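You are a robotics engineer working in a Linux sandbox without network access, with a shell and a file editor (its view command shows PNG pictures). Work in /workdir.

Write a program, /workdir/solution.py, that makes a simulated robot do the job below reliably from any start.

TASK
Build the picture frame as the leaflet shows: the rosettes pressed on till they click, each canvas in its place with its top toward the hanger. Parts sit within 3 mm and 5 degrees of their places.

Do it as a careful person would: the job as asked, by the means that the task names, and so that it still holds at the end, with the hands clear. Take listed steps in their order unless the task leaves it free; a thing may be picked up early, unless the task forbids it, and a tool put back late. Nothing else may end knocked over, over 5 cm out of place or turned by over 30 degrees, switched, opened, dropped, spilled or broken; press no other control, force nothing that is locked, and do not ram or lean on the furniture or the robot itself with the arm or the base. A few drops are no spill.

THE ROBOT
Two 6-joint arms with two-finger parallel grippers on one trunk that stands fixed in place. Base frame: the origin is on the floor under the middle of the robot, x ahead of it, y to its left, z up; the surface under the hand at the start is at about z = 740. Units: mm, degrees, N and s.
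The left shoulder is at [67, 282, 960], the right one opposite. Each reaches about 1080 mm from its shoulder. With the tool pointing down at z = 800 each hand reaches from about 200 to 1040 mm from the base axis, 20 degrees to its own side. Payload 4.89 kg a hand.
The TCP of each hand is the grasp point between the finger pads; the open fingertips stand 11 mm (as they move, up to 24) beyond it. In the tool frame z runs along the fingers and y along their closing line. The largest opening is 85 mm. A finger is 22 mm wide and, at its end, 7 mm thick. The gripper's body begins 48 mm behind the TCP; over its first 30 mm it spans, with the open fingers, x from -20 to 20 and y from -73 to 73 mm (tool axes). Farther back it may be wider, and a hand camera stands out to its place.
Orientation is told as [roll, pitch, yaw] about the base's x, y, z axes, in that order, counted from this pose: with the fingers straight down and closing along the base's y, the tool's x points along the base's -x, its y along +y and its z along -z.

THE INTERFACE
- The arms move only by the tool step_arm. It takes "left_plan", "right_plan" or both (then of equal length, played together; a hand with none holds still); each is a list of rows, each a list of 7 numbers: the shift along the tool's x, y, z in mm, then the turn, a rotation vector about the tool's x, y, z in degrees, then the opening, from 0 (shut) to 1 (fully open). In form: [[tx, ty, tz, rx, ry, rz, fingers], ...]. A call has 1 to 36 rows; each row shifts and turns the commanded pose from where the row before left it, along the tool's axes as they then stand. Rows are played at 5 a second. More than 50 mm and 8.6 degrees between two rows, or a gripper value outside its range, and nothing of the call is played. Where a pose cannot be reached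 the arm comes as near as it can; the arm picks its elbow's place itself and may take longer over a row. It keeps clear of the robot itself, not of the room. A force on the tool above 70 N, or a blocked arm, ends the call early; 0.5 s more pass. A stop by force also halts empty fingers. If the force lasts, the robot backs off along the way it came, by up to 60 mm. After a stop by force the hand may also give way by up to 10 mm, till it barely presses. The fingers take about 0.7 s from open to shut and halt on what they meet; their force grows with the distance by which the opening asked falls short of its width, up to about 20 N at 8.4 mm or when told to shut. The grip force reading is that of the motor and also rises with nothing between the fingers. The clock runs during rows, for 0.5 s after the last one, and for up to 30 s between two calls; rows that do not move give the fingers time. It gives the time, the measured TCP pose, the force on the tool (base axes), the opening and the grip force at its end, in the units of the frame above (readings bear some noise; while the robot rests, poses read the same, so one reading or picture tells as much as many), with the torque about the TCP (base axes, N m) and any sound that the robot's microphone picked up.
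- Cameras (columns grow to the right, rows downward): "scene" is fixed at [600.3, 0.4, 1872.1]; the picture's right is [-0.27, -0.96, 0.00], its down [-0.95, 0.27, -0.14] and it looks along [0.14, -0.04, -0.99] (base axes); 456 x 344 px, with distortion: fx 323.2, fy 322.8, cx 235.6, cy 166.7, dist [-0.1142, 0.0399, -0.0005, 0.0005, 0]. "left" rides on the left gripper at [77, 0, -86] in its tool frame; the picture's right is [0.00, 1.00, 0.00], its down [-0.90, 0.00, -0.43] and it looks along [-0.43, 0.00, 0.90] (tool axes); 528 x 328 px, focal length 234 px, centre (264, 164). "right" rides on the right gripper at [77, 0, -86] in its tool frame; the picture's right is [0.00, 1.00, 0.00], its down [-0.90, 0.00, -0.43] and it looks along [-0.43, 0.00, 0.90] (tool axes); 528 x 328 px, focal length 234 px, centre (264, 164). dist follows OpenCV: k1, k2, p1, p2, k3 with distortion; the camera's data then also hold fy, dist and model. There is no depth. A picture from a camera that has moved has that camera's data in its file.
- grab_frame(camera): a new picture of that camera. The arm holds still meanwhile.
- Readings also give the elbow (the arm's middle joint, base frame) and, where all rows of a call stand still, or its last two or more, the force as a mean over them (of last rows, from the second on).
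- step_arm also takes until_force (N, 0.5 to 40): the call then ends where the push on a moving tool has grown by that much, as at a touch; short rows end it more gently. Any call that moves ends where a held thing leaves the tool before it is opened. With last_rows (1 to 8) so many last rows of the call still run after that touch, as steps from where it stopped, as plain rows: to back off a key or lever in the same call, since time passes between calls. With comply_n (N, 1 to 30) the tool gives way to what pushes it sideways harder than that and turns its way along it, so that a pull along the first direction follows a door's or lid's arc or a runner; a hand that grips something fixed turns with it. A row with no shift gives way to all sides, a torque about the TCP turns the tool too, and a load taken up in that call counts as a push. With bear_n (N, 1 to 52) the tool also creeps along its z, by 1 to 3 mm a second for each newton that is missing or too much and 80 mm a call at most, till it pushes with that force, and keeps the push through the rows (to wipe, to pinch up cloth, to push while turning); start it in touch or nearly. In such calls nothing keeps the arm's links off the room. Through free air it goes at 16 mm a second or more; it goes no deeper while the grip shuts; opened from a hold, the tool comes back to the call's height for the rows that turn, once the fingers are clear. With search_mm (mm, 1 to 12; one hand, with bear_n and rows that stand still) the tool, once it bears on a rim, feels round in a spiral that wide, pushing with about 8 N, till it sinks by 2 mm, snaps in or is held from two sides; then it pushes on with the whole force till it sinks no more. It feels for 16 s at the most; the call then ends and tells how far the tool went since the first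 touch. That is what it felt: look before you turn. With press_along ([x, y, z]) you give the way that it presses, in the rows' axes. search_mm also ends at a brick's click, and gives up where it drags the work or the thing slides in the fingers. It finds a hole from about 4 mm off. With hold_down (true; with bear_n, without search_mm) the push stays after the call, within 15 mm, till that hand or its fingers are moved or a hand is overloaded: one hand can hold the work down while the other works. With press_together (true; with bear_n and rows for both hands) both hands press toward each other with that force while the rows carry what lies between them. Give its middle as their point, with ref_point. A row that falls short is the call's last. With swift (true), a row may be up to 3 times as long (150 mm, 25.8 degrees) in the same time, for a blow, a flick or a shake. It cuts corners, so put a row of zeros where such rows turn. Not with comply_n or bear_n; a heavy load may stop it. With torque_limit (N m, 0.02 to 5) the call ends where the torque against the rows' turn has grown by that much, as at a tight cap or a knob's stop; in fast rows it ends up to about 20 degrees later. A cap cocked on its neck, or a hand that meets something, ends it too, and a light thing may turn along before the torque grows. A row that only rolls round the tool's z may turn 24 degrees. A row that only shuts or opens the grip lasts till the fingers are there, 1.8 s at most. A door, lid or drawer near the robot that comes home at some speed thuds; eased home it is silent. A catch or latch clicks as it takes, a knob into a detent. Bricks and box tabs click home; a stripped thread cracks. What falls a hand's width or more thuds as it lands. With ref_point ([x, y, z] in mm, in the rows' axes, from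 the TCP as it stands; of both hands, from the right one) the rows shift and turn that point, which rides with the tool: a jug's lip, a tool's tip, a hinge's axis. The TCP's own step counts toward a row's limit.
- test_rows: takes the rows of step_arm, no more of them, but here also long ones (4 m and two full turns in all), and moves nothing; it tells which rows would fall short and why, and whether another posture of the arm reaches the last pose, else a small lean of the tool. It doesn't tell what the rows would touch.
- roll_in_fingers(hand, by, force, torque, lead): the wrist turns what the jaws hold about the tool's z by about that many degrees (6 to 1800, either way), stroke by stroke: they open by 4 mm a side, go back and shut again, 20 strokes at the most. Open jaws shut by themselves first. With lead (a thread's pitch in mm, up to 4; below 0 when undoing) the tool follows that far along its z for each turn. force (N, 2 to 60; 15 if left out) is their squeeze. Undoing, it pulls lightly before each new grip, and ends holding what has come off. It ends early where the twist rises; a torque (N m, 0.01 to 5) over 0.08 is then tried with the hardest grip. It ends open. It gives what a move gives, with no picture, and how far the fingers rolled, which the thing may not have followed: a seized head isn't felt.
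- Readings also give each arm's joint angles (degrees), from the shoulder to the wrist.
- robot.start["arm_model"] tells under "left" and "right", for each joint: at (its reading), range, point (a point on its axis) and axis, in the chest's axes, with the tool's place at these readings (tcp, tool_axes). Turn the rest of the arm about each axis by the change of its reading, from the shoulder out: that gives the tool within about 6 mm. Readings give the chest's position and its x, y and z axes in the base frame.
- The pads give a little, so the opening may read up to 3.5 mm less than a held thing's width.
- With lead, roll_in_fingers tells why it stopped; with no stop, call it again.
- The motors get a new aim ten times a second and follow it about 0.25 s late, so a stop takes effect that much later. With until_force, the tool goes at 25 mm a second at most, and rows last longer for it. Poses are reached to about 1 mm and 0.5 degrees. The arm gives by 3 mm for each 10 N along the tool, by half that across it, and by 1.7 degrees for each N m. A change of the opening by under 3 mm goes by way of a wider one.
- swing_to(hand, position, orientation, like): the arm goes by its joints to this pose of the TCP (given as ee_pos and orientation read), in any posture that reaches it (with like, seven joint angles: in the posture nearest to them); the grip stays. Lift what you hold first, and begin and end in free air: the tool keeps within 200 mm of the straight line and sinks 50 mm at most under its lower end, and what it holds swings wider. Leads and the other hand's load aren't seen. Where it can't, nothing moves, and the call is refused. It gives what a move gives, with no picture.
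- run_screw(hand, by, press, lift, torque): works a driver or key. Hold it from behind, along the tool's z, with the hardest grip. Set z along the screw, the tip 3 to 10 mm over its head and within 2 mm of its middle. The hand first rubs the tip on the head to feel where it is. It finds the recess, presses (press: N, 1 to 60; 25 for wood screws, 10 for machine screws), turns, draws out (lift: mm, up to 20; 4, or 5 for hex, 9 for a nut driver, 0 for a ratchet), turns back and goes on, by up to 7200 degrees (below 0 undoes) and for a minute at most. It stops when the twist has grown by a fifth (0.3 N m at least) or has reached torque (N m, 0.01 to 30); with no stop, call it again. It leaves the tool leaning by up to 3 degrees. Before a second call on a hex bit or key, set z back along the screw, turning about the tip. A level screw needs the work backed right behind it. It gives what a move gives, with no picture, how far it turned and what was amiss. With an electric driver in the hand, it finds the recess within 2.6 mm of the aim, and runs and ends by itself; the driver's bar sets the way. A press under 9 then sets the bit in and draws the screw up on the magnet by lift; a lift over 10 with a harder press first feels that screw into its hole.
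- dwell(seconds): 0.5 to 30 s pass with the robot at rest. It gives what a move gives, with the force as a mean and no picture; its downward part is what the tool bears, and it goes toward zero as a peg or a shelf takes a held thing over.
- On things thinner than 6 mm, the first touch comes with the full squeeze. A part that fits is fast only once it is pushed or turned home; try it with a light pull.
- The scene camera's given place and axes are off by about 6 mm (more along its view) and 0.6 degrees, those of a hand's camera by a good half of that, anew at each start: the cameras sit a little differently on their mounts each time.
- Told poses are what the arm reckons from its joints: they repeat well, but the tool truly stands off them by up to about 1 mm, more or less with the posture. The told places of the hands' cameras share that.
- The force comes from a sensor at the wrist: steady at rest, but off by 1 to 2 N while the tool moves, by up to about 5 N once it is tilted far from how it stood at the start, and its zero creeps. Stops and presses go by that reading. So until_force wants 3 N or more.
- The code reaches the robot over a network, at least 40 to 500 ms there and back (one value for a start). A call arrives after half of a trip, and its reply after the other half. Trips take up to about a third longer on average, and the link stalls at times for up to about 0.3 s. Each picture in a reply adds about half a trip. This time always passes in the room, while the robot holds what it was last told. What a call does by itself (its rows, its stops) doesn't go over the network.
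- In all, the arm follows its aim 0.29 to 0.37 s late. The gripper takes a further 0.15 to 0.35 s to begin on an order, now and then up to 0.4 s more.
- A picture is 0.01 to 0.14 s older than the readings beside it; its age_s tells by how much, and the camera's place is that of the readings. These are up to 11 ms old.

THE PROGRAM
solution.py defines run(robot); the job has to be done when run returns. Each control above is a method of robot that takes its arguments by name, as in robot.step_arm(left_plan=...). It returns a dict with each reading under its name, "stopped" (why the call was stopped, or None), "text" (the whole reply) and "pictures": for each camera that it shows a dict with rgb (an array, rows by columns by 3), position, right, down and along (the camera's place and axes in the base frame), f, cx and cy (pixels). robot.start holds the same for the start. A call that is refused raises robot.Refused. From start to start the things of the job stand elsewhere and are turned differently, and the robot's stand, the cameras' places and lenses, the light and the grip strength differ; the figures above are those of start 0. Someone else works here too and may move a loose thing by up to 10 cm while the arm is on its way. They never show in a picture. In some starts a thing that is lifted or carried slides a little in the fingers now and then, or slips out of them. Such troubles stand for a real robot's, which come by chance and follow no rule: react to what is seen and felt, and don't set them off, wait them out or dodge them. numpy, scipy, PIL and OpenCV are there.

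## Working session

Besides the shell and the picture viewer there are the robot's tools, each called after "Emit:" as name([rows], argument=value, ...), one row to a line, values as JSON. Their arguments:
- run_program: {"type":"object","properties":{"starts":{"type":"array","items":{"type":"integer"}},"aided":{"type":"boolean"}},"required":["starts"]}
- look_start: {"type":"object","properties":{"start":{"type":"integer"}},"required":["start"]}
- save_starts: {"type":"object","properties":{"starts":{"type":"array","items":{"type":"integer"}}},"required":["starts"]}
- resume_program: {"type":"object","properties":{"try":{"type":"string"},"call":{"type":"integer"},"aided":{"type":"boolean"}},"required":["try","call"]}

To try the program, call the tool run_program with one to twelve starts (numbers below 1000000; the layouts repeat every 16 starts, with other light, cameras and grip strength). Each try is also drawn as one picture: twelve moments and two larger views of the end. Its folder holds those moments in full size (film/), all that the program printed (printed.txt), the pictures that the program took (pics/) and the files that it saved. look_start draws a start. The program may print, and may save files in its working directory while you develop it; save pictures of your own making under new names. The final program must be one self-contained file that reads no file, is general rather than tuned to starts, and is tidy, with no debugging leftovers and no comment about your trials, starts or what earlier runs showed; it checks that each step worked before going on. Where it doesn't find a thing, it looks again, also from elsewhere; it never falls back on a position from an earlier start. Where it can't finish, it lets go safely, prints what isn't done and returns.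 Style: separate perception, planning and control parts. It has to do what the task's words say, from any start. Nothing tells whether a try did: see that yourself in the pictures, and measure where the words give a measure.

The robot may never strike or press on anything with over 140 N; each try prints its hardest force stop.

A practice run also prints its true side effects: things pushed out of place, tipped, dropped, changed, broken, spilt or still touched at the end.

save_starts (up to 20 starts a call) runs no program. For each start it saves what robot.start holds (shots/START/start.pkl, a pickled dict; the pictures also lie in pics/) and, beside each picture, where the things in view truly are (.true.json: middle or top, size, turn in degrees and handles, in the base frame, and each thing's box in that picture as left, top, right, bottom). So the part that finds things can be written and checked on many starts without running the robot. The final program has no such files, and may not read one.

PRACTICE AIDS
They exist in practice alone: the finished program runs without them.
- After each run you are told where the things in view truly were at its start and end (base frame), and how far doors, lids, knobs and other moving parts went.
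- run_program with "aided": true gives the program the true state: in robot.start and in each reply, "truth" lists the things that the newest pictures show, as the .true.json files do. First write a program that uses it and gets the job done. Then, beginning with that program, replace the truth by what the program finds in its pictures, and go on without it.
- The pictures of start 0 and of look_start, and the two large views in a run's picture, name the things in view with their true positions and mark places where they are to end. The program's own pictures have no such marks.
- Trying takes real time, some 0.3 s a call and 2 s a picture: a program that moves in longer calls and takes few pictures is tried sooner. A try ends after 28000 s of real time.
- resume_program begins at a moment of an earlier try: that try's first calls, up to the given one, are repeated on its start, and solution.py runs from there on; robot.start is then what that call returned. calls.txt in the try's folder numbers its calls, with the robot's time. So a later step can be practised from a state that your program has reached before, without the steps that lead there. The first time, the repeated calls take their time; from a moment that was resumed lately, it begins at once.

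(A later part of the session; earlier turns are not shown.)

```bash
cd /workdir && cat src/a_geometry.py src/b_kit.py
```

```text
"""Builds the gallery picture frame of the leaflet with two arms and their hand cameras.

Sections: geometry, the kit, perception, planning, control, the job.
Units are mm, degrees and N. A pose is a 4 x 4 matrix in the base frame unless named otherwise.
"""
import itertools
from dataclasses import dataclass
from functools import cache, cached_property

import cv2
import numpy as np
from scipy.optimize import least_squares, linear_sum_assignment
from scipy.spatial.transform import Rotation

# ======================================================================================
# Geometry
# ======================================================================================

UP = np.array([0.0, 0.0, 1.0])
TOOL_DOWN = np.diag([-1.0, 1.0, -1.0])


def turn(axis, degrees):
    """Rotation about the axis 'x', 'y' or 'z'."""
    c, s = np.cos(np.radians(degrees)), np.sin(np.radians(degrees))
    i, j = {"x": (1, 2), "y": (2, 0), "z": (0, 1)}[axis]
    rotation = np.eye(3)
    rotation[i, i], rotation[i, j], rotation[j, i], rotation[j, j] = c, -s, s, c
    return rotation


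def pose(position=(0, 0, 0), rotation=None):
    result = np.eye(4)
    result[:3, 3] = position
    if rotation is not None:
        result[:3, :3] = rotation
    return result


def level(x, y, z, yaw=0.0):
    """Pose of something that lies level."""
    return pose((x, y, z), turn("z", yaw))


def raised(place, height):
    return pose((0, 0, height)) @ place


def inverse(place):
    return pose(-place[:3, :3].T @ place[:3, 3], place[:3, :3].T)


def apply(place, points):
    return np.asarray(points, float) @ place[:3, :3].T + place[:3, 3]


def twist(vector):
    """Pose from a shift and a rotation vector."""
    return pose(vector[:3], cv2.Rodrigues(np.radians(np.asarray(vector[3:6], float)))[0])


def untwist(place):
    return np.r_[place[:3, 3], Rotation.from_matrix(place[:3, :3]).as_rotvec(degrees=True)]


def yaw_of(place):
    return np.degrees(np.arctan2(place[1, 0], place[0, 0]))


def tilt_of(place):
    return np.degrees(np.arccos(np.clip(place[2, 2], -1, 1)))


def wrap(angle, period=360.0):
    return (angle + period / 2) % period - period / 2


def distance(first, second):
    """Level distance between two poses."""
    return float(np.hypot(*(first[:2, 3] - second[:2, 3])))


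def corners_of(boxes):
    return np.array([corner for low, high in boxes for corner in itertools.product(*zip(low, high))])


def rays_blocked(eye, points, boxes, margin):
    """For each point, whether one of the boxes lies between it and the eye."""
    way = eye - points
    way = np.where(abs(way) < 1e-9, 1e-9, way)[:, None]
    first = (boxes[:, 0] - margin - points[:, None]) / way
    second = (boxes[:, 1] + margin - points[:, None]) / way
    enter, leave = np.minimum(first, second).max(2), np.maximum(first, second).min(2)
    return ((leave > np.maximum(enter, 0)) & (enter < 1)).any(1)


class Shape:
    """A rigid body as boxes (for occlusion and clearance) and as points along its edges."""

    def __init__(self, spacing=2.5):
        self.spacing = spacing
        self.samples = []
        self.solids = []

    def edge(self, start, end, normal, other_normal, crease=True, warm_side=0):
        """An edge between two faces. A crease also shows when both of them face the camera.

        warm_side is 1 if, seen from outside, the colour to its left is the warmer, -1 if the colder, else 0.
        """
        start, end = np.array(start, float), np.array(end, float)
        length = np.linalg.norm(end - start)
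        count = max(1, round(length / self.spacing))
        for share in (np.arange(count) + 0.5) / count:
            self.samples.append(np.r_[start + share * (end - start), (end - start) / length,
                                      normal, other_normal, crease, warm_side])

    def marking(self, points, warm_side=0):
        """A line on a level face."""
        for start, end in zip(points[:-1], points[1:]):
            self.edge(start, end, UP, UP, warm_side=warm_side)

    def prism(self, profile, near, far, crease=True):
        """An anticlockwise (x, z) profile drawn out along y."""
        profile = np.array(profile, float)
        run = np.roll(profile, -1, 0) - profile
        normals = np.c_[run[:, 1], np.zeros(len(run)), -run[:, 0]] / np.hypot(*run.T)[:, None]
        for (x, z), (dx, dz), normal, before in zip(profile, run, normals, np.roll(normals, 1, 0)):
            self.edge((x, near, z), (x, far, z), before, normal, crease)
            self.edge((x, near, z), (x + dx, near, z + dz), normal, (0, -1, 0), crease)
            self.edge((x, far, z), (x + dx, far, z + dz), normal, (0, 1, 0), crease)

    def block(self, low, high, crease=True):
        profile = [(low[0], low[2]), (high[0], low[2]), (high[0], high[2]), (low[0], high[2])]
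        self.prism(profile, low[1], high[1], crease)
        self.solids.append((low, high))

    def lathe(self, centre, profile, facets, lobes=0.0, creases=()):
        """A (radius, z) profile swept round an upright axis, with eight lobes of that relative height."""
        angle = np.arange(facets) * 2 * np.pi / facets
        swell = 1 + lobes * (1 - np.cos(8 * angle)) / 2
        rings = np.array([np.c_[centre[0] + r * swell * np.cos(angle), centre[1] + r * swell * np.sin(angle),
                                np.full(facets, z)] for r, z in profile])
        sides = np.cross(np.roll(rings, -1, 1)[:-1] - rings[:-1], rings[1:] - rings[:-1])
        sides /= np.linalg.norm(sides, axis=2, keepdims=True)
        faces = np.concatenate([np.tile(-UP, (1, facets, 1)), sides, np.tile(UP, (1, facets, 1))])
        for j, i in itertools.product(range(len(profile)), range(facets)):
            self.edge(rings[j, i], rings[j, (i + 1) % facets], faces[j, i], faces[j + 1, i], j in creases)
            if j + 1 < len(profile):
                self.edge(rings[j, i], rings[j + 1, i], faces[j + 1, i - 1], faces[j + 1, i], False)

    @cached_property
    def edges(self):
        """Points, tangents, the normals of the two faces, the crease flags and the warm sides."""
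        table = np.array(self.samples)
        return table[:, 0:3], table[:, 3:6], table[:, 6:9], table[:, 9:12], table[:, 12] > 0, table[:, 13]

    @cached_property
    def boxes(self):
        return np.array(self.solids, float)

    @cached_property
    def corners(self):
        return corners_of([(self.boxes[:, 0].min(0), self.boxes[:, 1].max(0))])


# ======================================================================================
# The kit: its parts and where the leaflet puts them
# ======================================================================================
# A part's own frame lies in the middle of its underside, x along its length. The y axis of
# the board points to the hanger, and that of a canvas to the top of its picture.

TABLE_Z = 740.0
BOARD_TOP, PAD_TOP, PEG_TOP = 7.55, 10.3, 29.0
PEG_X, PEG_Y = 127.55, 67.7
CELL_X, CELL_Y = 79.7, 29.85
RAIL_HALF_WIDTH, RAIL_HEIGHT = 11.55, 13.7
DIVIDER_HALF_WIDTH, DIVIDER_HEIGHT, NOTCH_HALF_WIDTH = 4.0, 12.65, 4.55
CANVAS_HEIGHT = 17.4
HANGER = (0.0, 97.0, 4.0)
PEGS = list(itertools.product((-PEG_X, PEG_X), (-PEG_Y, PEG_Y)))
CELLS = list(itertools.product((-CELL_X, 0.0, CELL_X), (-CELL_Y, CELL_Y)))

GREEN, WOOD, PAD, BROWN = (135, 170, 130), (195, 165, 105), (52, 52, 44), (105, 58, 30)
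GOLD, WHITE, HOLE = (190, 145, 35), (220, 212, 190), (35, 22, 12)

#MOTIFS#


def motif_picture(name):
    """The picture on a canvas as an array whose rows run along its y axis."""
    palette, *rows = MOTIFS[name].split()
    colours = np.frombuffer(bytes.fromhex(palette), np.uint8).reshape(-1, 3)
    digits = np.array([int(digit, 16) for digit in "".join(rows)])
    return colours[digits.reshape(20, 28)[::-1]].astype(np.float32)


@dataclass(eq=False)
class Kind:
    """What is known about one sort of part."""
    name: str
    shape: Shape
    size: tuple             # length, width, height
    patches: list           # its look from above: (colour, x, y, half length, half width or None if round)
    symmetry: float = 180   # the smallest turn that leaves it the same
    grips: tuple = ()       # where to hold it: (shift along x, yaw of the tool, width between the pads)
    tip_height: float = 4.5  # of the fingertips over its underside
    landmarks: tuple = ()   # points that fix it lengthwise; the hand's camera must see one of them
    motif: str = None
    entry_height: float = RAIL_HEIGHT  # over its seat, from where it may touch pegs or walls
    release_height: float = 0.0  # over its seat, where the fingers have no room to take it all the way


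def make_board():
    shape = Shape(3.0)
    shape.block((-139.12, -79.3, 0), (139.12, 79.3, BOARD_TOP))
    for x, y in CELLS:
        shape.block((x - 35, y - 25, BOARD_TOP), (x + 35, y + 25, PAD_TOP), crease=False)
    for x, y in PEGS:
        shape.lathe((x, y), [(3, BOARD_TOP), (3, PEG_TOP - 2), (1.8, PEG_TOP)], 12)
        shape.solids.append(((x - 2.1, y - 2.1, BOARD_TOP), (x + 2.1, y + 2.1, PEG_TOP)))
    patches = [(WOOD, 0, 0, 139, 79)] + [(PAD, x, y, 35, 25) for x, y in CELLS]
    return Kind("board", shape, (278.3, 158.6, BOARD_TOP), patches)


def make_rail(name, hole, lap_below, shifts):
    end, body = hole + 12.0, hole - 12.55
    w, h, lap = RAIL_HALF_WIDTH, RAIL_HEIGHT, 6.5 if lap_below else 7.4
    shape = Shape()
    if lap_below:
        right = [(end, 0), (end, lap), (body, lap), (body, h)]
    else:
        right = [(body, 0), (body, lap), (end, lap), (end, h)]
    shape.prism(right + [(-x, z) for x, z in reversed(right)], -w, w)
    shape.solids = [((-body, -w, 0), (body, w, h)),
                    ((-end, -w, 0 if lap_below else lap), (end, w, lap if lap_below else h))]
    face = lap if lap_below else h
    angle = np.linspace(0, 2 * np.pi, 17)
    patches = [(BROWN, 0, 0, end, w)]
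    for side in (-1, 1):
        shape.marking(np.c_[side * hole + 3.6 * np.cos(angle), 3.6 * np.sin(angle), np.full(17, face)])
        for border in (-1, 1):
            y = side * 8.03 + border * 0.88
            shape.marking([(-body, y, h + 0.3), (body, y, h + 0.3)], warm_side=-border)
        patches += [(GOLD, 0, side * 8, body, 1.0), (HOLE, side * hole, 0, 3.5, None)]
    grips = tuple((x, yaw, 2 * w) for x in shifts for yaw in (0, 180))
    return Kind(name, shape, (2 * end, 2 * w, h), patches, grips=grips,
                landmarks=((-hole, 0, face), (hole, 0, face)), entry_height=PEG_TOP - BOARD_TOP - (0 if lap_below else lap))


def make_divider(name, end, notches, open_above, shifts):
    w, h, n = DIVIDER_HALF_WIDTH, DIVIDER_HEIGHT, NOTCH_HALF_WIDTH
    rim = h if open_above else 0
    floor = 5.8 if open_above else h - 5.8
    cut = [point for x in notches for point in ((x - n, rim), (x - n, floor), (x + n, floor), (x + n, rim))]
    shape = Shape(2.0)
    if open_above:
        shape.prism([(-end, 0), (end, 0), (end, h)] + cut[::-1] + [(-end, h)], -w, w)
    else:
        shape.prism([(-end, 0)] + cut + [(end, 0), (end, h), (-end, h)], -w, w)
    stops = [-end] + [x + side * n for x in notches for side in (-1, 1)] + [end]
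    shape.solids = [((a, -w, 0), (b, w, h)) for a, b in zip(stops[::2], stops[1::2])]
    shape.solids.append(((-end, -w, 0 if open_above else floor), (end, w, floor if open_above else h)))
    marks = [-end, end] + (list(notches) if open_above else [])
    return Kind(name, shape, (2 * end, 2 * w, h), [(WHITE, 0, 0, end, w + 1)],
                grips=tuple((x, yaw, 2 * w) for x in shifts for yaw in (0, 180)),
                landmarks=tuple((x, 0, h) for x in marks))


def make_rosette():
    shape = Shape()
    shape.lathe((0, 0), [(10.5, 0), (10.5, 8.6), (8.3, 11.0)], 32, lobes=0.098, creases=(1,))
    shape.solids = [((-10, -4, 0), (10, 4, 8.5)), ((-4, -10, 0), (4, 10, 8.5)),
                    ((-7.2, -7.2, 0), (7.2, 7.2, 8.5)), ((-3, -3, 0), (3, 3, 13.4))]
    return Kind("rosette", shape, (22.8, 22.8, 8.6), [(GOLD, 0, 0, 12, None)], symmetry=45,
                grips=tuple((0, yaw, 22.3) for yaw in range(0, 360, 45)), tip_height=2.2,
                entry_height=PEG_TOP - BOARD_TOP - RAIL_HEIGHT)


def make_canvas(motif):
    shape = Shape(2.0)
    shape.block((-35, -25, 0), (35, 25, CANVAS_HEIGHT))
    grips = tuple((0, yaw, 70.0 if yaw % 180 else 50.0) for yaw in range(0, 360, 90))
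    return Kind(motif + " canvas", shape, (70, 50, CANVAS_HEIGHT), [(WHITE, 0, 0, 36, 26)], symmetry=360,
                grips=grips, tip_height=9.0, motif=motif, entry_height=BOARD_TOP + RAIL_HEIGHT - PAD_TOP,
                release_height=3.2)


BOARD = make_board()
LONG_RAIL = make_rail("long rail", PEG_X, True, (0, -25, 25, -40, 40, -50, 50, -60, 60, -75, 75, -95, 95))
SHORT_RAIL = make_rail("short rail", PEG_Y, False, (0, -20, 20, -40, 40))
ROSETTE = make_rosette()
LONG_DIVIDER = make_divider("long divider", 114.85, (-CELL_X / 2, CELL_X / 2), True, (0, -20, 20, -65, 65, -95, 95))
SHORT_DIVIDER = make_divider("short divider", 54.9, (0,), False, (0, -21, 21, -28, 28, -40, 40))
CANVASES = {motif: make_canvas(motif) for motif in MOTIFS}


@dataclass(eq=False)
class Slot:
    """A place on the board, in the board's frame, and the kind of part that belongs there."""
    kind: Kind
    seat: np.ndarray
    label: str


def canvas_slots(motifs, y):
    return [Slot(CANVASES[motif], level(x, y, PAD_TOP), motif + " canvas")
            for motif, x in zip(motifs, (-CELL_X, 0, CELL_X))]


SIDES, ENDS = {-1: "left", 1: "right"}, {-1: "bottom", 1: "top"}
STEPS = [
    [Slot(LONG_RAIL, level(0, s * PEG_Y, BOARD_TOP), f"{ENDS[s]} rail") for s in ENDS],
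    [Slot(SHORT_RAIL, level(s * PEG_X, 0, BOARD_TOP, 90), f"{SIDES[s]} rail") for s in SIDES],
    [Slot(ROSETTE, level(s * PEG_X, e * PEG_Y, BOARD_TOP + RAIL_HEIGHT), f"{ENDS[e]} {SIDES[s]} rosette")
     for s in SIDES for e in ENDS],
    [Slot(LONG_DIVIDER, level(0, 0, BOARD_TOP), "long divider")],
    [Slot(SHORT_DIVIDER, level(s * CELL_X / 2, 0, BOARD_TOP, 90), f"{SIDES[s]} short divider") for s in SIDES],
    canvas_slots(("hill", "palm", "sunflower"), CELL_Y) + canvas_slots(("harbour", "cat", "poppy"), -CELL_Y),
]
SLOTS = [slot for step in STEPS for slot in step]


@dataclass(eq=False)
class Part:
    """One thing on the table, where it was last seen."""
    kind: Kind
    place: np.ndarray
    score: float = 1.0


# --------------------------------------------------------------------------------------
# The hand
# --------------------------------------------------------------------------------------

MAX_OPENING = 85.0
FINGER_HALF_WIDTH, FINGER_THICKNESS = 11.0, 7.0
CAMERA_MOUNT = pose((76.8, 0, -85.75), turn("y", -25.486) @ turn("z", 90))


def finger_length(gap):
    """How far the fingertips stand beyond the TCP."""
    return float(np.interp(gap, [0, 26, 42, 56, 71, 85], [24.1, 24.0, 22.5, 20.1, 16.4, 11.4]))


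def hand_boxes(gap):
    """The gripper's body and fingers in the tool frame."""
    tip, inner = finger_length(gap), gap / 2
    finger = [((-FINGER_HALF_WIDTH, inner, tip - 40), (FINGER_HALF_WIDTH, inner + FINGER_THICKNESS, tip)),
              ((-8, inner, tip - 40), (8, inner + 13, tip - 15)),
              ((-14, inner, tip - 58), (14, inner + 28, tip - 38)),
              ((-20, inner, -90), (20, inner + 40, tip - 53))]
    mirrored = [((low[0], -high[1], low[2]), (high[0], -low[1], high[2])) for low, high in finger]
    return np.array([((-20, -45, -130), (20, 45, -59))] + finger + mirrored, float)
```

```bash
cd /workdir && cat src/c_perception.py
```

```text
# ======================================================================================
# Perception
# ======================================================================================

GAMMA = 2.2
WARMTH = np.array([1, 1, -1], np.float32)


@dataclass
class Camera:
    """What has been learnt about one hand camera."""
    mount: np.ndarray               # its pose in the tool frame
    table_colour: np.ndarray = None


def sample(image, pixels, interpolation=cv2.INTER_LINEAR):
    return cv2.remap(image, np.asarray(pixels, np.float32), None, interpolation, borderMode=cv2.BORDER_REPLICATE)


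class View:
    """A picture of a hand camera with the state of that hand."""
    DIRECTIONS = 12

    def __init__(self, picture, camera, tool_position, gap):
        axes = Rotation.from_matrix(np.c_[picture["right"], picture["down"], picture["along"]]).as_matrix()
        self.tool = pose(tool_position, axes @ CAMERA_MOUNT[:3, :3].T)
        self.camera, self.gap = camera, gap
        self.rgb = picture["rgb"]
        self.focal = picture["f"]
        self.centre = np.array([picture["cx"], picture["cy"]]) - 0.5
        self.size = np.array(self.rgb.shape[1::-1])

    @property
    def eye(self):
        return self.tool @ self.camera.mount

    @cached_property
    def smooth(self):
        return cv2.GaussianBlur(self.rgb.astype(np.float32), (0, 0), 0.7)

    @cached_property
    def exposure(self):
        return np.clip(np.percentile(self.smooth[..., 1], 80) / 170, 0.5, 1.2)

    @cached_property
    def light_gradients(self):
        """Gradients of the linear light, across and down. In these, blur does not shift an edge."""
        light = cv2.GaussianBlur((self.rgb.astype(np.float32) / 255) ** GAMMA, (0, 0), 0.7)
        return cv2.Scharr(light, -1, 1, 0) / 32, cv2.Scharr(light, -1, 0, 1) / 32

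    @cached_property
    def gain(self):
        """Turns a step of linear light into one of grey levels, alike for dim and bright pictures."""
        grey = np.maximum(cv2.GaussianBlur(self.smooth, (0, 0), 2.0), 40) / 255
        return (255 / GAMMA / grey ** (GAMMA - 1) / self.exposure).astype(np.float32)

    @cached_property
    def edge_maps(self):
        """For each direction of an edge's normal, how much every pixel looks like such an edge.

        The value is negative where the colours grow colder in that direction.
        """
        across, down = (cv2.Scharr(self.smooth, -1, *order) / (32 * self.exposure) for order in ((1, 0), (0, 1)))
        xx, xy, yy = (across * across).sum(2), (across * down).sum(2), (down * down).sum(2)
        warmer_across, warmer_down = across @ WARMTH, down @ WARMTH
        maps = []
        for angle in np.arange(self.DIRECTIONS) * np.pi / self.DIRECTIONS:
            c, s = np.float32(np.cos(angle)), np.float32(np.sin(angle))
            normal = np.sqrt(np.maximum(xx * c * c + 2 * xy * c * s + yy * s * s, 0))
            along = np.sqrt(np.maximum(xx + yy - normal ** 2, 0))
            strength = np.maximum(normal - along, 0)
            maps.append(np.copysign(strength / (strength + 10), warmer_across * c + warmer_down * s))
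        return np.array(maps)

    def project(self, points, eye=None):
        local = apply(inverse(self.eye if eye is None else eye), points)
        return local[..., :2] / np.maximum(local[..., 2:], 1) * self.focal + self.centre

    def sees(self, points, occluders=(), border=5):
        """Which points lie in the picture, hidden neither by the hand nor by a (shape, pose) given."""
        pixels = self.project(points)
        seen = ((pixels > border) & (pixels < self.size - 1 - border)).all(1)
        screens = [(hand_boxes(self.gap + 2.2), self.tool, 1.5)] + [(s.boxes, place, 0.8) for s, place in occluders]
        for boxes, place, margin in screens:
            back, left = inverse(place), np.flatnonzero(seen)
            seen[left] = ~rays_blocked(apply(back, self.eye[:3, 3]), apply(back, points[left]), boxes, margin)
        return seen

    def visible_edges(self, shape, place, occluders):
        """Points and tangents (base frame) and warm sides of the edges of a body that show in this picture."""
        points, tangents, normals, other_normals, creases, warm_sides = shape.edges
        eye = apply(inverse(place), self.eye[:3, 3])
        front, other_front = ((n * (eye - points)).sum(1) > 0 for n in (normals, other_normals))
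        index = np.flatnonzero((front != other_front) | (front & creases))
        index = index[~rays_blocked(eye, points[index], shape.boxes, -0.15)]
        index = index[self.sees(apply(place, points[index]), occluders)]
        return apply(place, points[index]), tangents[index] @ place[:3, :3].T, warm_sides[index]


class Outline:
    """The edges that a group of bodies should show in one view, and where the picture has them."""

    def __init__(self, view, bodies, occluders=()):
        self.view = view
        found = [view.visible_edges(shape, place, [*occluders, *bodies[:i], *bodies[i + 1:]])
                 for i, (shape, place) in enumerate(bodies)]
        self.points, tangents, self.warm_sides = (np.concatenate(column) for column in zip(*found))
        self.pixels = view.project(self.points)
        along = view.project(self.points + 0.3 * tangents) - self.pixels
        self.along = along / (np.linalg.norm(along, axis=1, keepdims=True) + 1e-9)
        self.normals = self.along[:, ::-1] * (1, -1)

    def flow(self, frame):
        """How the points move in the picture for each of the six small motions in that frame."""
        steps = [frame @ twist(0.05 * unit) @ inverse(frame) for unit in np.eye(6)]
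        return np.stack([(self.view.project(apply(step, self.points)) - self.pixels) / 0.05 for step in steps], 2)

    def jacobian(self, frame):
        return np.einsum("ki,kij->kj", self.normals, self.flow(frame))

    def measure(self, reach):
        """Offset (px) along the normal to the best edge within reach, and its strength."""
        offsets = np.arange(-reach - 1, reach + 1.01, 0.25)
        line = self.pixels[:, None] + offsets[:, None] * self.normals[:, None]
        slope = sum(sample(gradient, line + k * self.along[:, None], cv2.INTER_CUBIC) * weight[:, None, None]
                    for k in (-1, 0, 1) for gradient, weight in zip(self.view.light_gradients, self.normals.T)) / 3
        size = np.linalg.norm(slope * sample(self.view.gain, self.pixels[:, None]), axis=2)
        peaks = np.zeros_like(size)
        peaks[:, 2:-2] = size[:, 2:-2] * ((size[:, 2:-2] >= size[:, 1:-3]) & (size[:, 2:-2] > size[:, 3:-1]))
        peaks[slope @ WARMTH * self.warm_sides[:, None] < 0] = 0
        rows = np.arange(len(size))
        best = (peaks * np.exp(-0.5 * (offsets / reach) ** 2)).argmax(1)
        strength = peaks[rows, best]
        best = np.clip(best, 2, len(offsets) - 3)
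        before, peak, after = (size[rows, best + k] for k in (-2, 0, 2))
        fraction = np.clip((before - after) / (2 * (before - 2 * peak + after) - 1e-9), -0.5, 0.5)
        return offsets[best] + 0.5 * fraction, strength


@dataclass
class Fit:
    """A rigid correction of where some bodies were thought to be."""
    motion: np.ndarray
    support: float              # share of their edges that the pictures confirm, in the worst direction
    spread: np.ndarray = None   # standard errors in the frame of the fit


def shifted(bodies, motion):
    return [(shape, motion @ place) for shape, place in bodies]


def edge_weights(residuals, strength, noise):
    return np.clip((strength - 2) / 12, 0, 1) / (1 + (residuals / (2 * noise)) ** 2) / noise ** 2 / 3


def search_motion(outlines, frame, ranges):
    """The motion within the ranges that lays the outlines best on the edges of their pictures."""
    free = np.flatnonzero(ranges)
    flows = [outline.flow(frame)[..., free] for outline in outlines]
    across = [np.einsum("ki,kij->kj", o.normals, flow) ** 2 for o, flow in zip(outlines, flows)]
    total = np.vstack(across).sum(0) + 1e-9
    speed = np.sqrt((np.vstack(across) ** 2).sum(0) / total)
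    counts = np.maximum(np.asarray(ranges)[free] * speed / 1.3, 1)
    counts *= min(1.0, (12000 / np.prod(2 * counts + 1)) ** (1 / len(free)))
    axes = [np.linspace(-1, 1, 2 * max(1, round(count)) + 1) for count in counts]
    shares = np.array(list(itertools.product(*axes)), np.float32)
    grid = shares * np.asarray(ranges, np.float32)[free]
    score = -0.02 * len(free) * (shares ** 2).mean(1)
    stride = max(1, sum(len(o.points) for o in outlines) // 300)
    for outline, flow, squares in zip(outlines, flows, across):
        keep = slice(None, None, stride)
        pixels = outline.pixels[keep, :, None].astype(np.float32) + flow[keep].astype(np.float32) @ grid.T
        u, v = (np.clip(np.rint(pixels[:, i]).astype(np.int32), 0, outline.view.size[i] - 1) for i in (0, 1))
        angle = np.arctan2(outline.normals[keep, 1], outline.normals[keep, 0])
        half_turns, direction = np.divmod(np.rint(angle / np.pi * View.DIRECTIONS).astype(int), View.DIRECTIONS)
        found = outline.view.edge_maps[direction[:, None], v, u]
        wrong_way = found * (outline.warm_sides[keep] * (-1.0) ** half_turns).astype(np.float32)[:, None] < 0
        score += stride * (squares[keep] / total).sum(1) @ np.where(wrong_way, 0, abs(found))
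    best = np.zeros(6)
    best[free] = grid[score.argmax()]
    return best


def fit_bodies(views, bodies, frame, ranges, spreads, occluders=()):
    """Moves a rigid group of (shape, pose) onto the pictures' edges.

    ranges says how far to search, and spreads how far it is likely to be off, for the three shifts
    and the three turns in the given frame.
    """
    def trace(vector):
        motion = frame @ twist(vector) @ inverse(frame)
        outlines = [Outline(view, shifted(bodies, motion), occluders) for view in views]
        return motion, [outline for outline in outlines if len(outline.points) > 5]

    vector = np.zeros(6)
    motion, outlines = trace(vector)
    if outlines and np.any(ranges):
        vector = search_motion(outlines, frame, ranges)
    stiffness = np.diag(1 / np.square(spreads))
    for reach in (3.5, 2.5, 1.5, 1.5):
        motion, outlines = trace(vector)
        if not outlines:
            return Fit(np.eye(4), 0.0, np.asarray(spreads, float))
        jacobian = np.vstack([outline.jacobian(motion @ frame) for outline in outlines])
        offsets, strength = np.hstack([outline.measure(reach) for outline in outlines])
        step = np.zeros(6)
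        for _ in range(4):
            weights = edge_weights(offsets - jacobian @ step, strength, max(0.3, reach / 5))
            hessian = jacobian.T @ (jacobian * weights[:, None]) + stiffness
            step = np.linalg.solve(hessian, jacobian.T @ (weights * offsets) - stiffness @ vector)
        vector = untwist(twist(vector) @ twist(step))
    confirmed = (abs(offsets - jacobian @ step) < 0.9) & (strength > 3.5)
    squares = jacobian[:, np.asarray(spreads) >= 1.5] ** 2
    support = min([confirmed.mean(), *(confirmed @ squares / (squares.sum(0) + 1e-9))])
    return Fit(frame @ twist(vector) @ inverse(frame), support, np.sqrt(np.diag(np.linalg.inv(hessian))))


def fit_lying(views, part, occluders=(), shift=6.0, swing=6.0):
    """Refines a part that lies on the table. Returns its pose and the support for it."""
    swing = min(swing, np.degrees(1.5 * shift / (part.kind.size[0] / 2)))
    if part.kind is ROSETTE:
        swing = ROSETTE.symmetry / 2
    fit = fit_bodies(views, [(part.kind.shape, part.place)], part.place, (shift, shift, 0, 0, 0, swing),
                     (10, 10, 0.02, 0.02, 0.02, 30), occluders)
    place = fit.motion @ part.place
    return level(*place[:2, 3], TABLE_Z, yaw_of(place)), fit.support


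def shows_length(kind, held, width):
    """Whether the hand's camera sees a landmark of a held part well enough to place it lengthwise."""
    if not kind.landmarks:
        return True
    points = apply(held, kind.landmarks)
    local, nudged = (apply(inverse(CAMERA_MOUNT), p) for p in (points, points + held[:3, 0]))
    rays, nudged_rays = local[:, :2] / local[:, 2:], nudged[:, :2] / nudged[:, 2:]
    return bool(((abs(rays) < (1.0, 0.62)).all(1) & (np.linalg.norm(nudged_rays - rays, axis=1) > 1 / 215)
                 & ~rays_blocked(CAMERA_MOUNT[:3, 3], points, hand_boxes(width), 1)).any())


def fit_held(view, kind, held, doubt, occluders=()):
    """Refines the pose of a part in the tool frame. It can only have slid and swung between the pads.

    With a doubt of zero it is taken to have kept its depth and pitch, which one picture shows least well.
    """
    place = view.tool @ held
    closing = view.tool[:3, 1]
    along = np.cross(closing, place[:3, 2])
    along /= np.linalg.norm(along)
    pinch = apply(view.tool, (0, 0, finger_length(view.gap) - 4))
    frame = pose(pinch, np.c_[along, closing, np.cross(along, closing)])
    slide = max(doubt, 1) * shows_length(kind, held, view.gap)
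    pitch = doubt * min(6.0, np.degrees(8 / kind.size[0]))
    ranges = (2.5 * slide, 0, 2.5 * doubt, 0, pitch, 0)
    spreads = (2 * slide + 0.02, 0.7, 0.12 + 1.5 * doubt, 0.3, 0.12 + pitch / 2, 5 if kind is ROSETTE else 0.7)
    fit = fit_bodies([view], [(kind.shape, place)], frame, ranges, spreads, occluders)
    return inverse(view.tool) @ fit.motion @ place, fit.support


def track_held(view, kind, held, keen, occluders=()):
    """The pose of a part in the fingers and its support. If not keen, only a plain slide is believed."""
    firm, firm_support = fit_held(view, kind, held, 0, occluders)
    if firm_support > 0.7 and (kind is ROSETTE or not keen):
        return firm, firm_support
    fits = []
    for doubt in (1, 2, 4):
        loose, support = fit_held(view, kind, held, doubt, occluders)
        fits.append((loose, support - 0.03 * (doubt - 1)))
        if support > 0.75:
            break
    loose, support = max(fits, key=lambda fit: fit[1])
    slide = abs(apply(inverse(firm) @ loose, kind.shape.corners) - kind.shape.corners).max()
    if support > max(firm_support + 0.15, 0.5) or keen and slide > 2.5 and support > max(firm_support - 0.05, 0.5):
        return loose, support
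    return firm, firm_support


def fit_frame(views, bodies, occluders=(), shift=4.0):
    """Refines the pose of the board, the first of the bodies, together with those that are on it."""
    board = bodies[0][1]
    frame = pose(np.r_[np.mean([view.tool[:2, 3] for view in views], 0), TABLE_Z])
    flat = level(*board[:2, 3], TABLE_Z, yaw_of(board))
    fit = fit_bodies(views, shifted(bodies, flat @ inverse(board)), frame, (shift, shift, 1.2, 0, 0, shift / 3),
                     (4, 4, 0.3, 0.03, 0.03, 2), occluders)
    return fit.motion @ flat, fit.support


def fit_fitted(views, kind, place, occluders, play=2.0):
    """Refines a part that lies flat in its slot, within so many mm of a pose."""
    swing = ROSETTE.symmetry / 2 if kind is ROSETTE else np.degrees(1.5 * play / kind.size[0])
    ranges = np.array((play, play, 0, 0, 0, swing)) * (play > 1)
    fit = fit_bodies(views, [(kind.shape, place)], place, ranges, (play, play, 0.02, 0.01, 0.01, swing), occluders)
    return fit.motion @ place, fit.support


def calibrate(views, board):
    """Finds how a camera sits on its hand from its views of the board. Returns the board's pose or None."""
    camera = views[0].camera
    sightings = []
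    for view in views:
        frame = pose(board[:3, 3], view.eye[:3, :3])
        seen = board
        for ranges in ((12, 12, 12, 0, 0, 0), (3, 3, 3, 0, 0, 2)):
            fit = fit_bodies([view], [(BOARD.shape, seen)], frame, ranges, (20, 20, 20, 1, 1, 3))
            seen = fit.motion @ seen
        if fit.support > 0.45:
            sightings.append((view, seen))
    if len(sightings) < 4:
        return None
    relative = [inverse(view.eye) @ seen for view, seen in sightings]

    def misfit(vector):
        mount, place = CAMERA_MOUNT @ twist(vector[:6]), board @ twist(vector[6:])
        errors = [untwist(inverse(place) @ view.tool @ mount @ seen) / (0.2, 0.2, 0.3, 0.12, 0.12, 0.05)
                  for (view, _), seen in zip(sightings, relative)]
        upright = [(place[2, 3] - TABLE_Z) / 0.5, *np.degrees(place[:2, 2]) / 0.05]
        return np.r_[np.ravel(errors), upright, vector[:6] / (4, 4, 4, 0.5, 0.5, 0.5)]

    solution = least_squares(misfit, np.zeros(12), loss="soft_l1")
    if np.sqrt(np.mean(np.minimum(solution.fun ** 2, 100))) > 2.5:
        return None
    camera.mount = CAMERA_MOUNT @ twist(solution.x[:6])
    place = board @ twist(solution.x[6:])
    return level(*place[:3, 3], yaw_of(place))


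# --------------------------------------------------------------------------------------
# Finding things by their colours
# --------------------------------------------------------------------------------------

def tints(colours, table_colour):
    """Brightness, redness and blueness against the table: alike in any light and camera."""
    ratio = np.log((np.asarray(colours, np.float32) + 12) / (np.asarray(table_colour, np.float32) + 12))
    mix = np.array([[0.2, 1.5, 0], [0.3, -1.5, -0.7], [0.1, 0, 0.7]], np.float32)
    return ratio @ mix


def look_from_above(kind, x, y):
    """The colours that a part on the table shows at points of its own frame."""
    colours = np.empty((*x.shape, 3), np.float32)
    colours[:] = GREEN
    for colour, centre_x, centre_y, half_x, half_y in kind.patches:
        dx, dy = abs(x - centre_x), abs(y - centre_y)
        colours[np.hypot(dx, dy) <= half_x if half_y is None else (dx <= half_x) & (dy <= half_y)] = colour
    if kind.motif:
        inside = (abs(x) < 35) & (abs(y) < 25)
        colours[inside] = sample(motif_picture(kind.motif), np.dstack([x + 33.75, y + 23.75]) / 2.5)[inside]
    return colours


def likeness(first, second):
    first, second = (a.reshape(-1, 3) - a.reshape(-1, 3).mean(0) for a in (first, second))
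    return float((first * second).sum() / (np.linalg.norm(first) * np.linalg.norm(second) + 1e-9))


def motif_match(view, kind, place, occluders=()):
    """How well a canvas' face shows its picture, and the same for what tells its top from its bottom."""
    x, y = np.meshgrid(np.arange(-31.25, 32, 2.5), np.arange(-21.25, 22, 2.5))
    points = apply(place, np.dstack([x, y, np.full_like(x, CANVAS_HEIGHT)]))
    visible = view.sees(points.reshape(-1, 3), occluders, border=1).reshape(x.shape)
    paired = visible & visible[::-1, ::-1]
    if paired.mean() < 0.3:
        return 0.0, 0.0
    blurred = cv2.GaussianBlur(view.smooth, (0, 0), 1.0)
    seen = tints(sample(blurred, view.project(points)), view.camera.table_colour)
    known = tints(look_from_above(kind, x, y), GREEN)
    even = known + known[::-1, ::-1]
    calm = 1 / (1 + sum(slope ** 2 for slope in np.gradient(even, axis=(0, 1))).sum(2, keepdims=True) / 0.1)
    lopsided = [(calm * (picture - picture[::-1, ::-1]))[paired] for picture in (seen, known)]
    return likeness(seen[visible], known[visible]), likeness(*lopsided)


def hanger_side(views, board):
    """Above zero if the brass ring lies on the board's +y side, below if on the other."""
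    angle = np.radians(np.arange(20, 161, 10))
    evidence = []
    for side in (1, -1):
        peaks = []
        for view in views:
            ring = np.stack([np.c_[r * np.cos(angle), side * (HANGER[1] - 10 + r * np.sin(angle)),
                                   np.full(len(angle), HANGER[2])] for r in np.arange(7, 18)])
            points = apply(board, ring)
            if view.sees(points.reshape(-1, 3)).all():
                colours = tints(sample(view.smooth, view.project(points)), view.camera.table_colour)
                peaks.append(np.median(np.ptp(colours[..., 1] - colours[..., 2], axis=0)))
        evidence.append(np.median(peaks) if peaks else 0.0)
    return evidence[0] - evidence[1]


def look_template(kind, yaw, step):
    """A zero-mean picture of a part with a rim of table, and the area that it covers."""
    half = np.array(kind.size[:2]) / 2 + (3 if kind.motif else 10)
    extent = np.ceil(abs(turn("z", yaw)[:2, :2]) @ half / step)
    x, y = np.meshgrid(*(np.arange(-2 * n, 2 * n + 1) * step / 2 for n in extent))
    x, y = np.moveaxis(np.dstack([x, y]) @ turn("z", yaw)[:2, :2], 2, 0)
    picture = tints(cv2.GaussianBlur(look_from_above(kind, x, y), (0, 0), 1.3)[::2, ::2], GREEN)
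    area = ((abs(x) <= half[0]) & (abs(y) <= half[1]))[::2, ::2]
    return (picture - picture[area].mean(0)) * area[..., None], area.astype(np.float32)


def match_look(image, step, kind, yaws):
    """For each pixel of a map of tints, the best likeness to a part that lies there, and its yaw."""
    stack = np.dstack([image, (image ** 2).sum(2)])
    best, best_yaw = np.zeros(image.shape[:2], np.float32), np.zeros(image.shape[:2])
    for yaw in yaws:
        template, area = look_template(kind, yaw, step)
        match = sum(cv2.filter2D(image[..., c], -1, template[..., c]) for c in range(3))
        sums = cv2.filter2D(stack, -1, area)
        energy = np.maximum(sums[..., 3] - (sums[..., :3] ** 2).sum(2) / area.sum(), 1e-6)
        own = (template ** 2).sum()
        score = match / np.sqrt(own * np.maximum(energy, 0.3 * own)) * np.minimum(1, 4 * own / energy)
        best_yaw[score > best] = yaw
        best = np.maximum(best, score)
    return best, best_yaw


class TableMap:
    """Some views laid together into one picture of the table from above."""
    STEP = 2.0
    PLANE = TABLE_Z + 12

    def __init__(self, views, low=(560, -740), high=(1240, 740)):
        self.low = np.array(low, float)
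        x, y = np.meshgrid(*(np.arange(a, b, self.STEP) for a, b in zip(low, high)))
        self.points = np.dstack([x, y, np.full_like(x, self.PLANE)])
        warped = [self._warp(view) for view in views]
        self._learn_table_colours(views, warped)
        total = sum(weight for _, weight in warped)
        self.seen = total > 0
        self.image = sum(tints(colours, view.camera.table_colour) * weight[..., None]
                         for view, (colours, weight) in zip(views, warped)) / (total[..., None] + 1e-30)
        self.image = self.image.astype(np.float32)
        self.bare = self.seen & (abs(self.image[..., 1]) < 0.2) & (abs(self.image[..., 2]) < 0.2)

    def _warp(self, view):
        pixels = view.project(self.points)
        clear = np.zeros(view.size[::-1], np.uint8)
        clear[2:-2, 2:-2] = 1
        for low, high in hand_boxes(view.gap):
            corners = apply(view.tool, corners_of([(low - 2, high + 2)]))
            corners = corners[apply(inverse(view.eye), corners)[:, 2] > 5]
            cv2.fillConvexPoly(clear, cv2.convexHull(view.project(corners).astype(np.int32)), 0)
        inset = sample(cv2.distanceTransform(clear, cv2.DIST_L2, 3), pixels)
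        span = np.linalg.norm(self.points - view.eye[:3, 3], axis=2)
        return sample(view.smooth, pixels), (np.minimum(inset / 12, 1) ** 3 * (300 / span) ** 16)

    def _learn_table_colours(self, views, warped):
        middle = (self.points[..., 0] > 660) & (self.points[..., 0] < 1060) & (abs(self.points[..., 1]) < 560)
        for camera in (view.camera for view in views):
            if camera.table_colour is None:
                colours = np.vstack([colours[(weight > 0) & middle]
                                     for view, (colours, weight) in zip(views, warped) if view.camera is camera])
                greenness = (colours[:, 1] + 1) / (colours[:, 0] + 1)
                camera.table_colour = np.median(colours[greenness >= np.percentile(greenness, 35)], axis=0)

    def _disc(self, radius):
        size = 2 * round(radius / self.STEP) + 1
        return cv2.getStructuringElement(cv2.MORPH_ELLIPSE, (size, size))

    def _hull(self, mask):
        result = np.zeros(mask.shape, np.uint8)
        if mask.any():
            cv2.fillConvexPoly(result, cv2.convexHull(cv2.findNonZero(mask.astype(np.uint8))), 1)
        return result > 0

    @cached_property
    def _extent(self):
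        bare = cv2.morphologyEx(self.bare.astype(np.uint8), cv2.MORPH_OPEN, self._disc(8))
        _, labels, stats, _ = cv2.connectedComponentsWithStats(bare)
        areas = np.r_[0, stats[1:, cv2.CC_STAT_AREA]]
        return self._hull(areas[labels] > 0.2 * areas.max())

    @cached_property
    def leaflet(self):
        """What the leaflet at the back of the table stands on or hides."""
        paper = (self.image[..., 1] > 0.22) & (self.image[..., 0] > -0.05) & (self.image[..., 2] > 0)
        paper &= self._extent & (self.points[..., 0] > BACK_LIMIT)
        return self._hull(cv2.morphologyEx(paper.astype(np.uint8), cv2.MORPH_OPEN, self._disc(12)))

    @cached_property
    def top(self):
        """Where the table top is."""
        return self._extent & ~self.leaflet

    def lookup(self, mask, points):
        """The values of a mask of this map at points on the table; False outside it."""
        column, row = np.rint((points[:, :2] - self.low) / self.STEP).astype(int).T
        inside = (row >= 0) & (row < mask.shape[0]) & (column >= 0) & (column < mask.shape[1])
        return inside & mask[np.clip(row, 0, mask.shape[0] - 1), np.clip(column, 0, mask.shape[1] - 1)]

    @cached_property
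    def _coarse(self):
        return cv2.pyrDown(self.image)

    def find(self, kind, allowed, count):
        """Up to count best matches of a kind whose middles lie in the allowed mask."""
        swing = np.clip(np.degrees(20 / kind.size[0]), 4, 15)
        yaws = [0.0] if kind is ROSETTE else np.arange(0, kind.symmetry, swing)
        score, best_yaw = match_look(self._coarse, 2 * self.STEP, kind, yaws)
        score[~allowed[::2, ::2]] = 0
        found = []
        while len(found) < count and score.max() > 0.4:
            row, column = np.unravel_index(score.argmax(), score.shape)
            yaws = best_yaw[row, column] + swing * np.linspace(-2 / 3, 2 / 3, 5)
            found.append(self._refine(kind, 2 * row, 2 * column, yaws))
            score[self.covered_by(found[-1], 8)[::2, ::2]] = 0
            score[row, column] = 0
        return found

    def _refine(self, kind, row, column, yaws):
        half = round((np.hypot(*kind.size[:2]) / 2 + 24) / self.STEP)
        window = np.pad(self.image, ((half, half), (half, half), (0, 0)))
        window = window[row:row + 2 * half + 1, column:column + 2 * half + 1]
        middle = slice(half - 3, half + 4)
        score, best_yaw = (grid[middle, middle] for grid in match_look(window, self.STEP, kind, yaws))
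        best = np.unravel_index(score.argmax(), score.shape)
        x, y = self.low + self.STEP * np.array([column + best[1] - 3, row + best[0] - 3])
        return Part(kind, level(x, y, TABLE_Z, best_yaw[best]), float(score[best]))

    def covered_by(self, part, margin):
        local = apply(inverse(part.place), self.points)
        return (abs(local[..., :2]) < np.array(part.kind.size[:2]) / 2 + margin).all(2)


def detect(table_map, views, wanted, known, whole_map=None):
    """Looks for so many parts of each kind, off the known ones. Large things are looked for first."""
    found = []
    whole_map = whole_map or table_map
    allowed = table_map.seen & whole_map.lookup(whole_map.top, table_map.points.reshape(-1, 3)).reshape(table_map.seen.shape)
    for part in known:
        allowed &= ~table_map.covered_by(part, 3)
    for kind in sorted(wanted, key=lambda kind: -kind.size[0] * kind.size[1]):
        candidates = []
        for part in table_map.find(kind, allowed, wanted[kind] + 2):
            near = sorted(views, key=lambda view: -view.sees(apply(part.place, kind.shape.corners)).sum()
                          + distance(view.eye, part.place) / 1000)[:2]
            place, support = fit_lying(near, part, shift=8)
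            if kind.motif:
                place = upright_canvas(near[0], kind, place)
            candidates.append(Part(kind, place, (2 * part.score + support) / 3))
        for part in sorted(candidates, key=lambda part: -part.score)[:wanted[kind]]:
            if part.score > 0.5:
                found.append(part)
                allowed &= ~table_map.covered_by(part, 3)
    return found


def upright_canvas(view, kind, place):
    """The pose of a canvas, turned half round if its picture shows the other way up."""
    return place @ level(0, 0, 0, 180) if motif_match(view, kind, place)[1] < 0 else place
```

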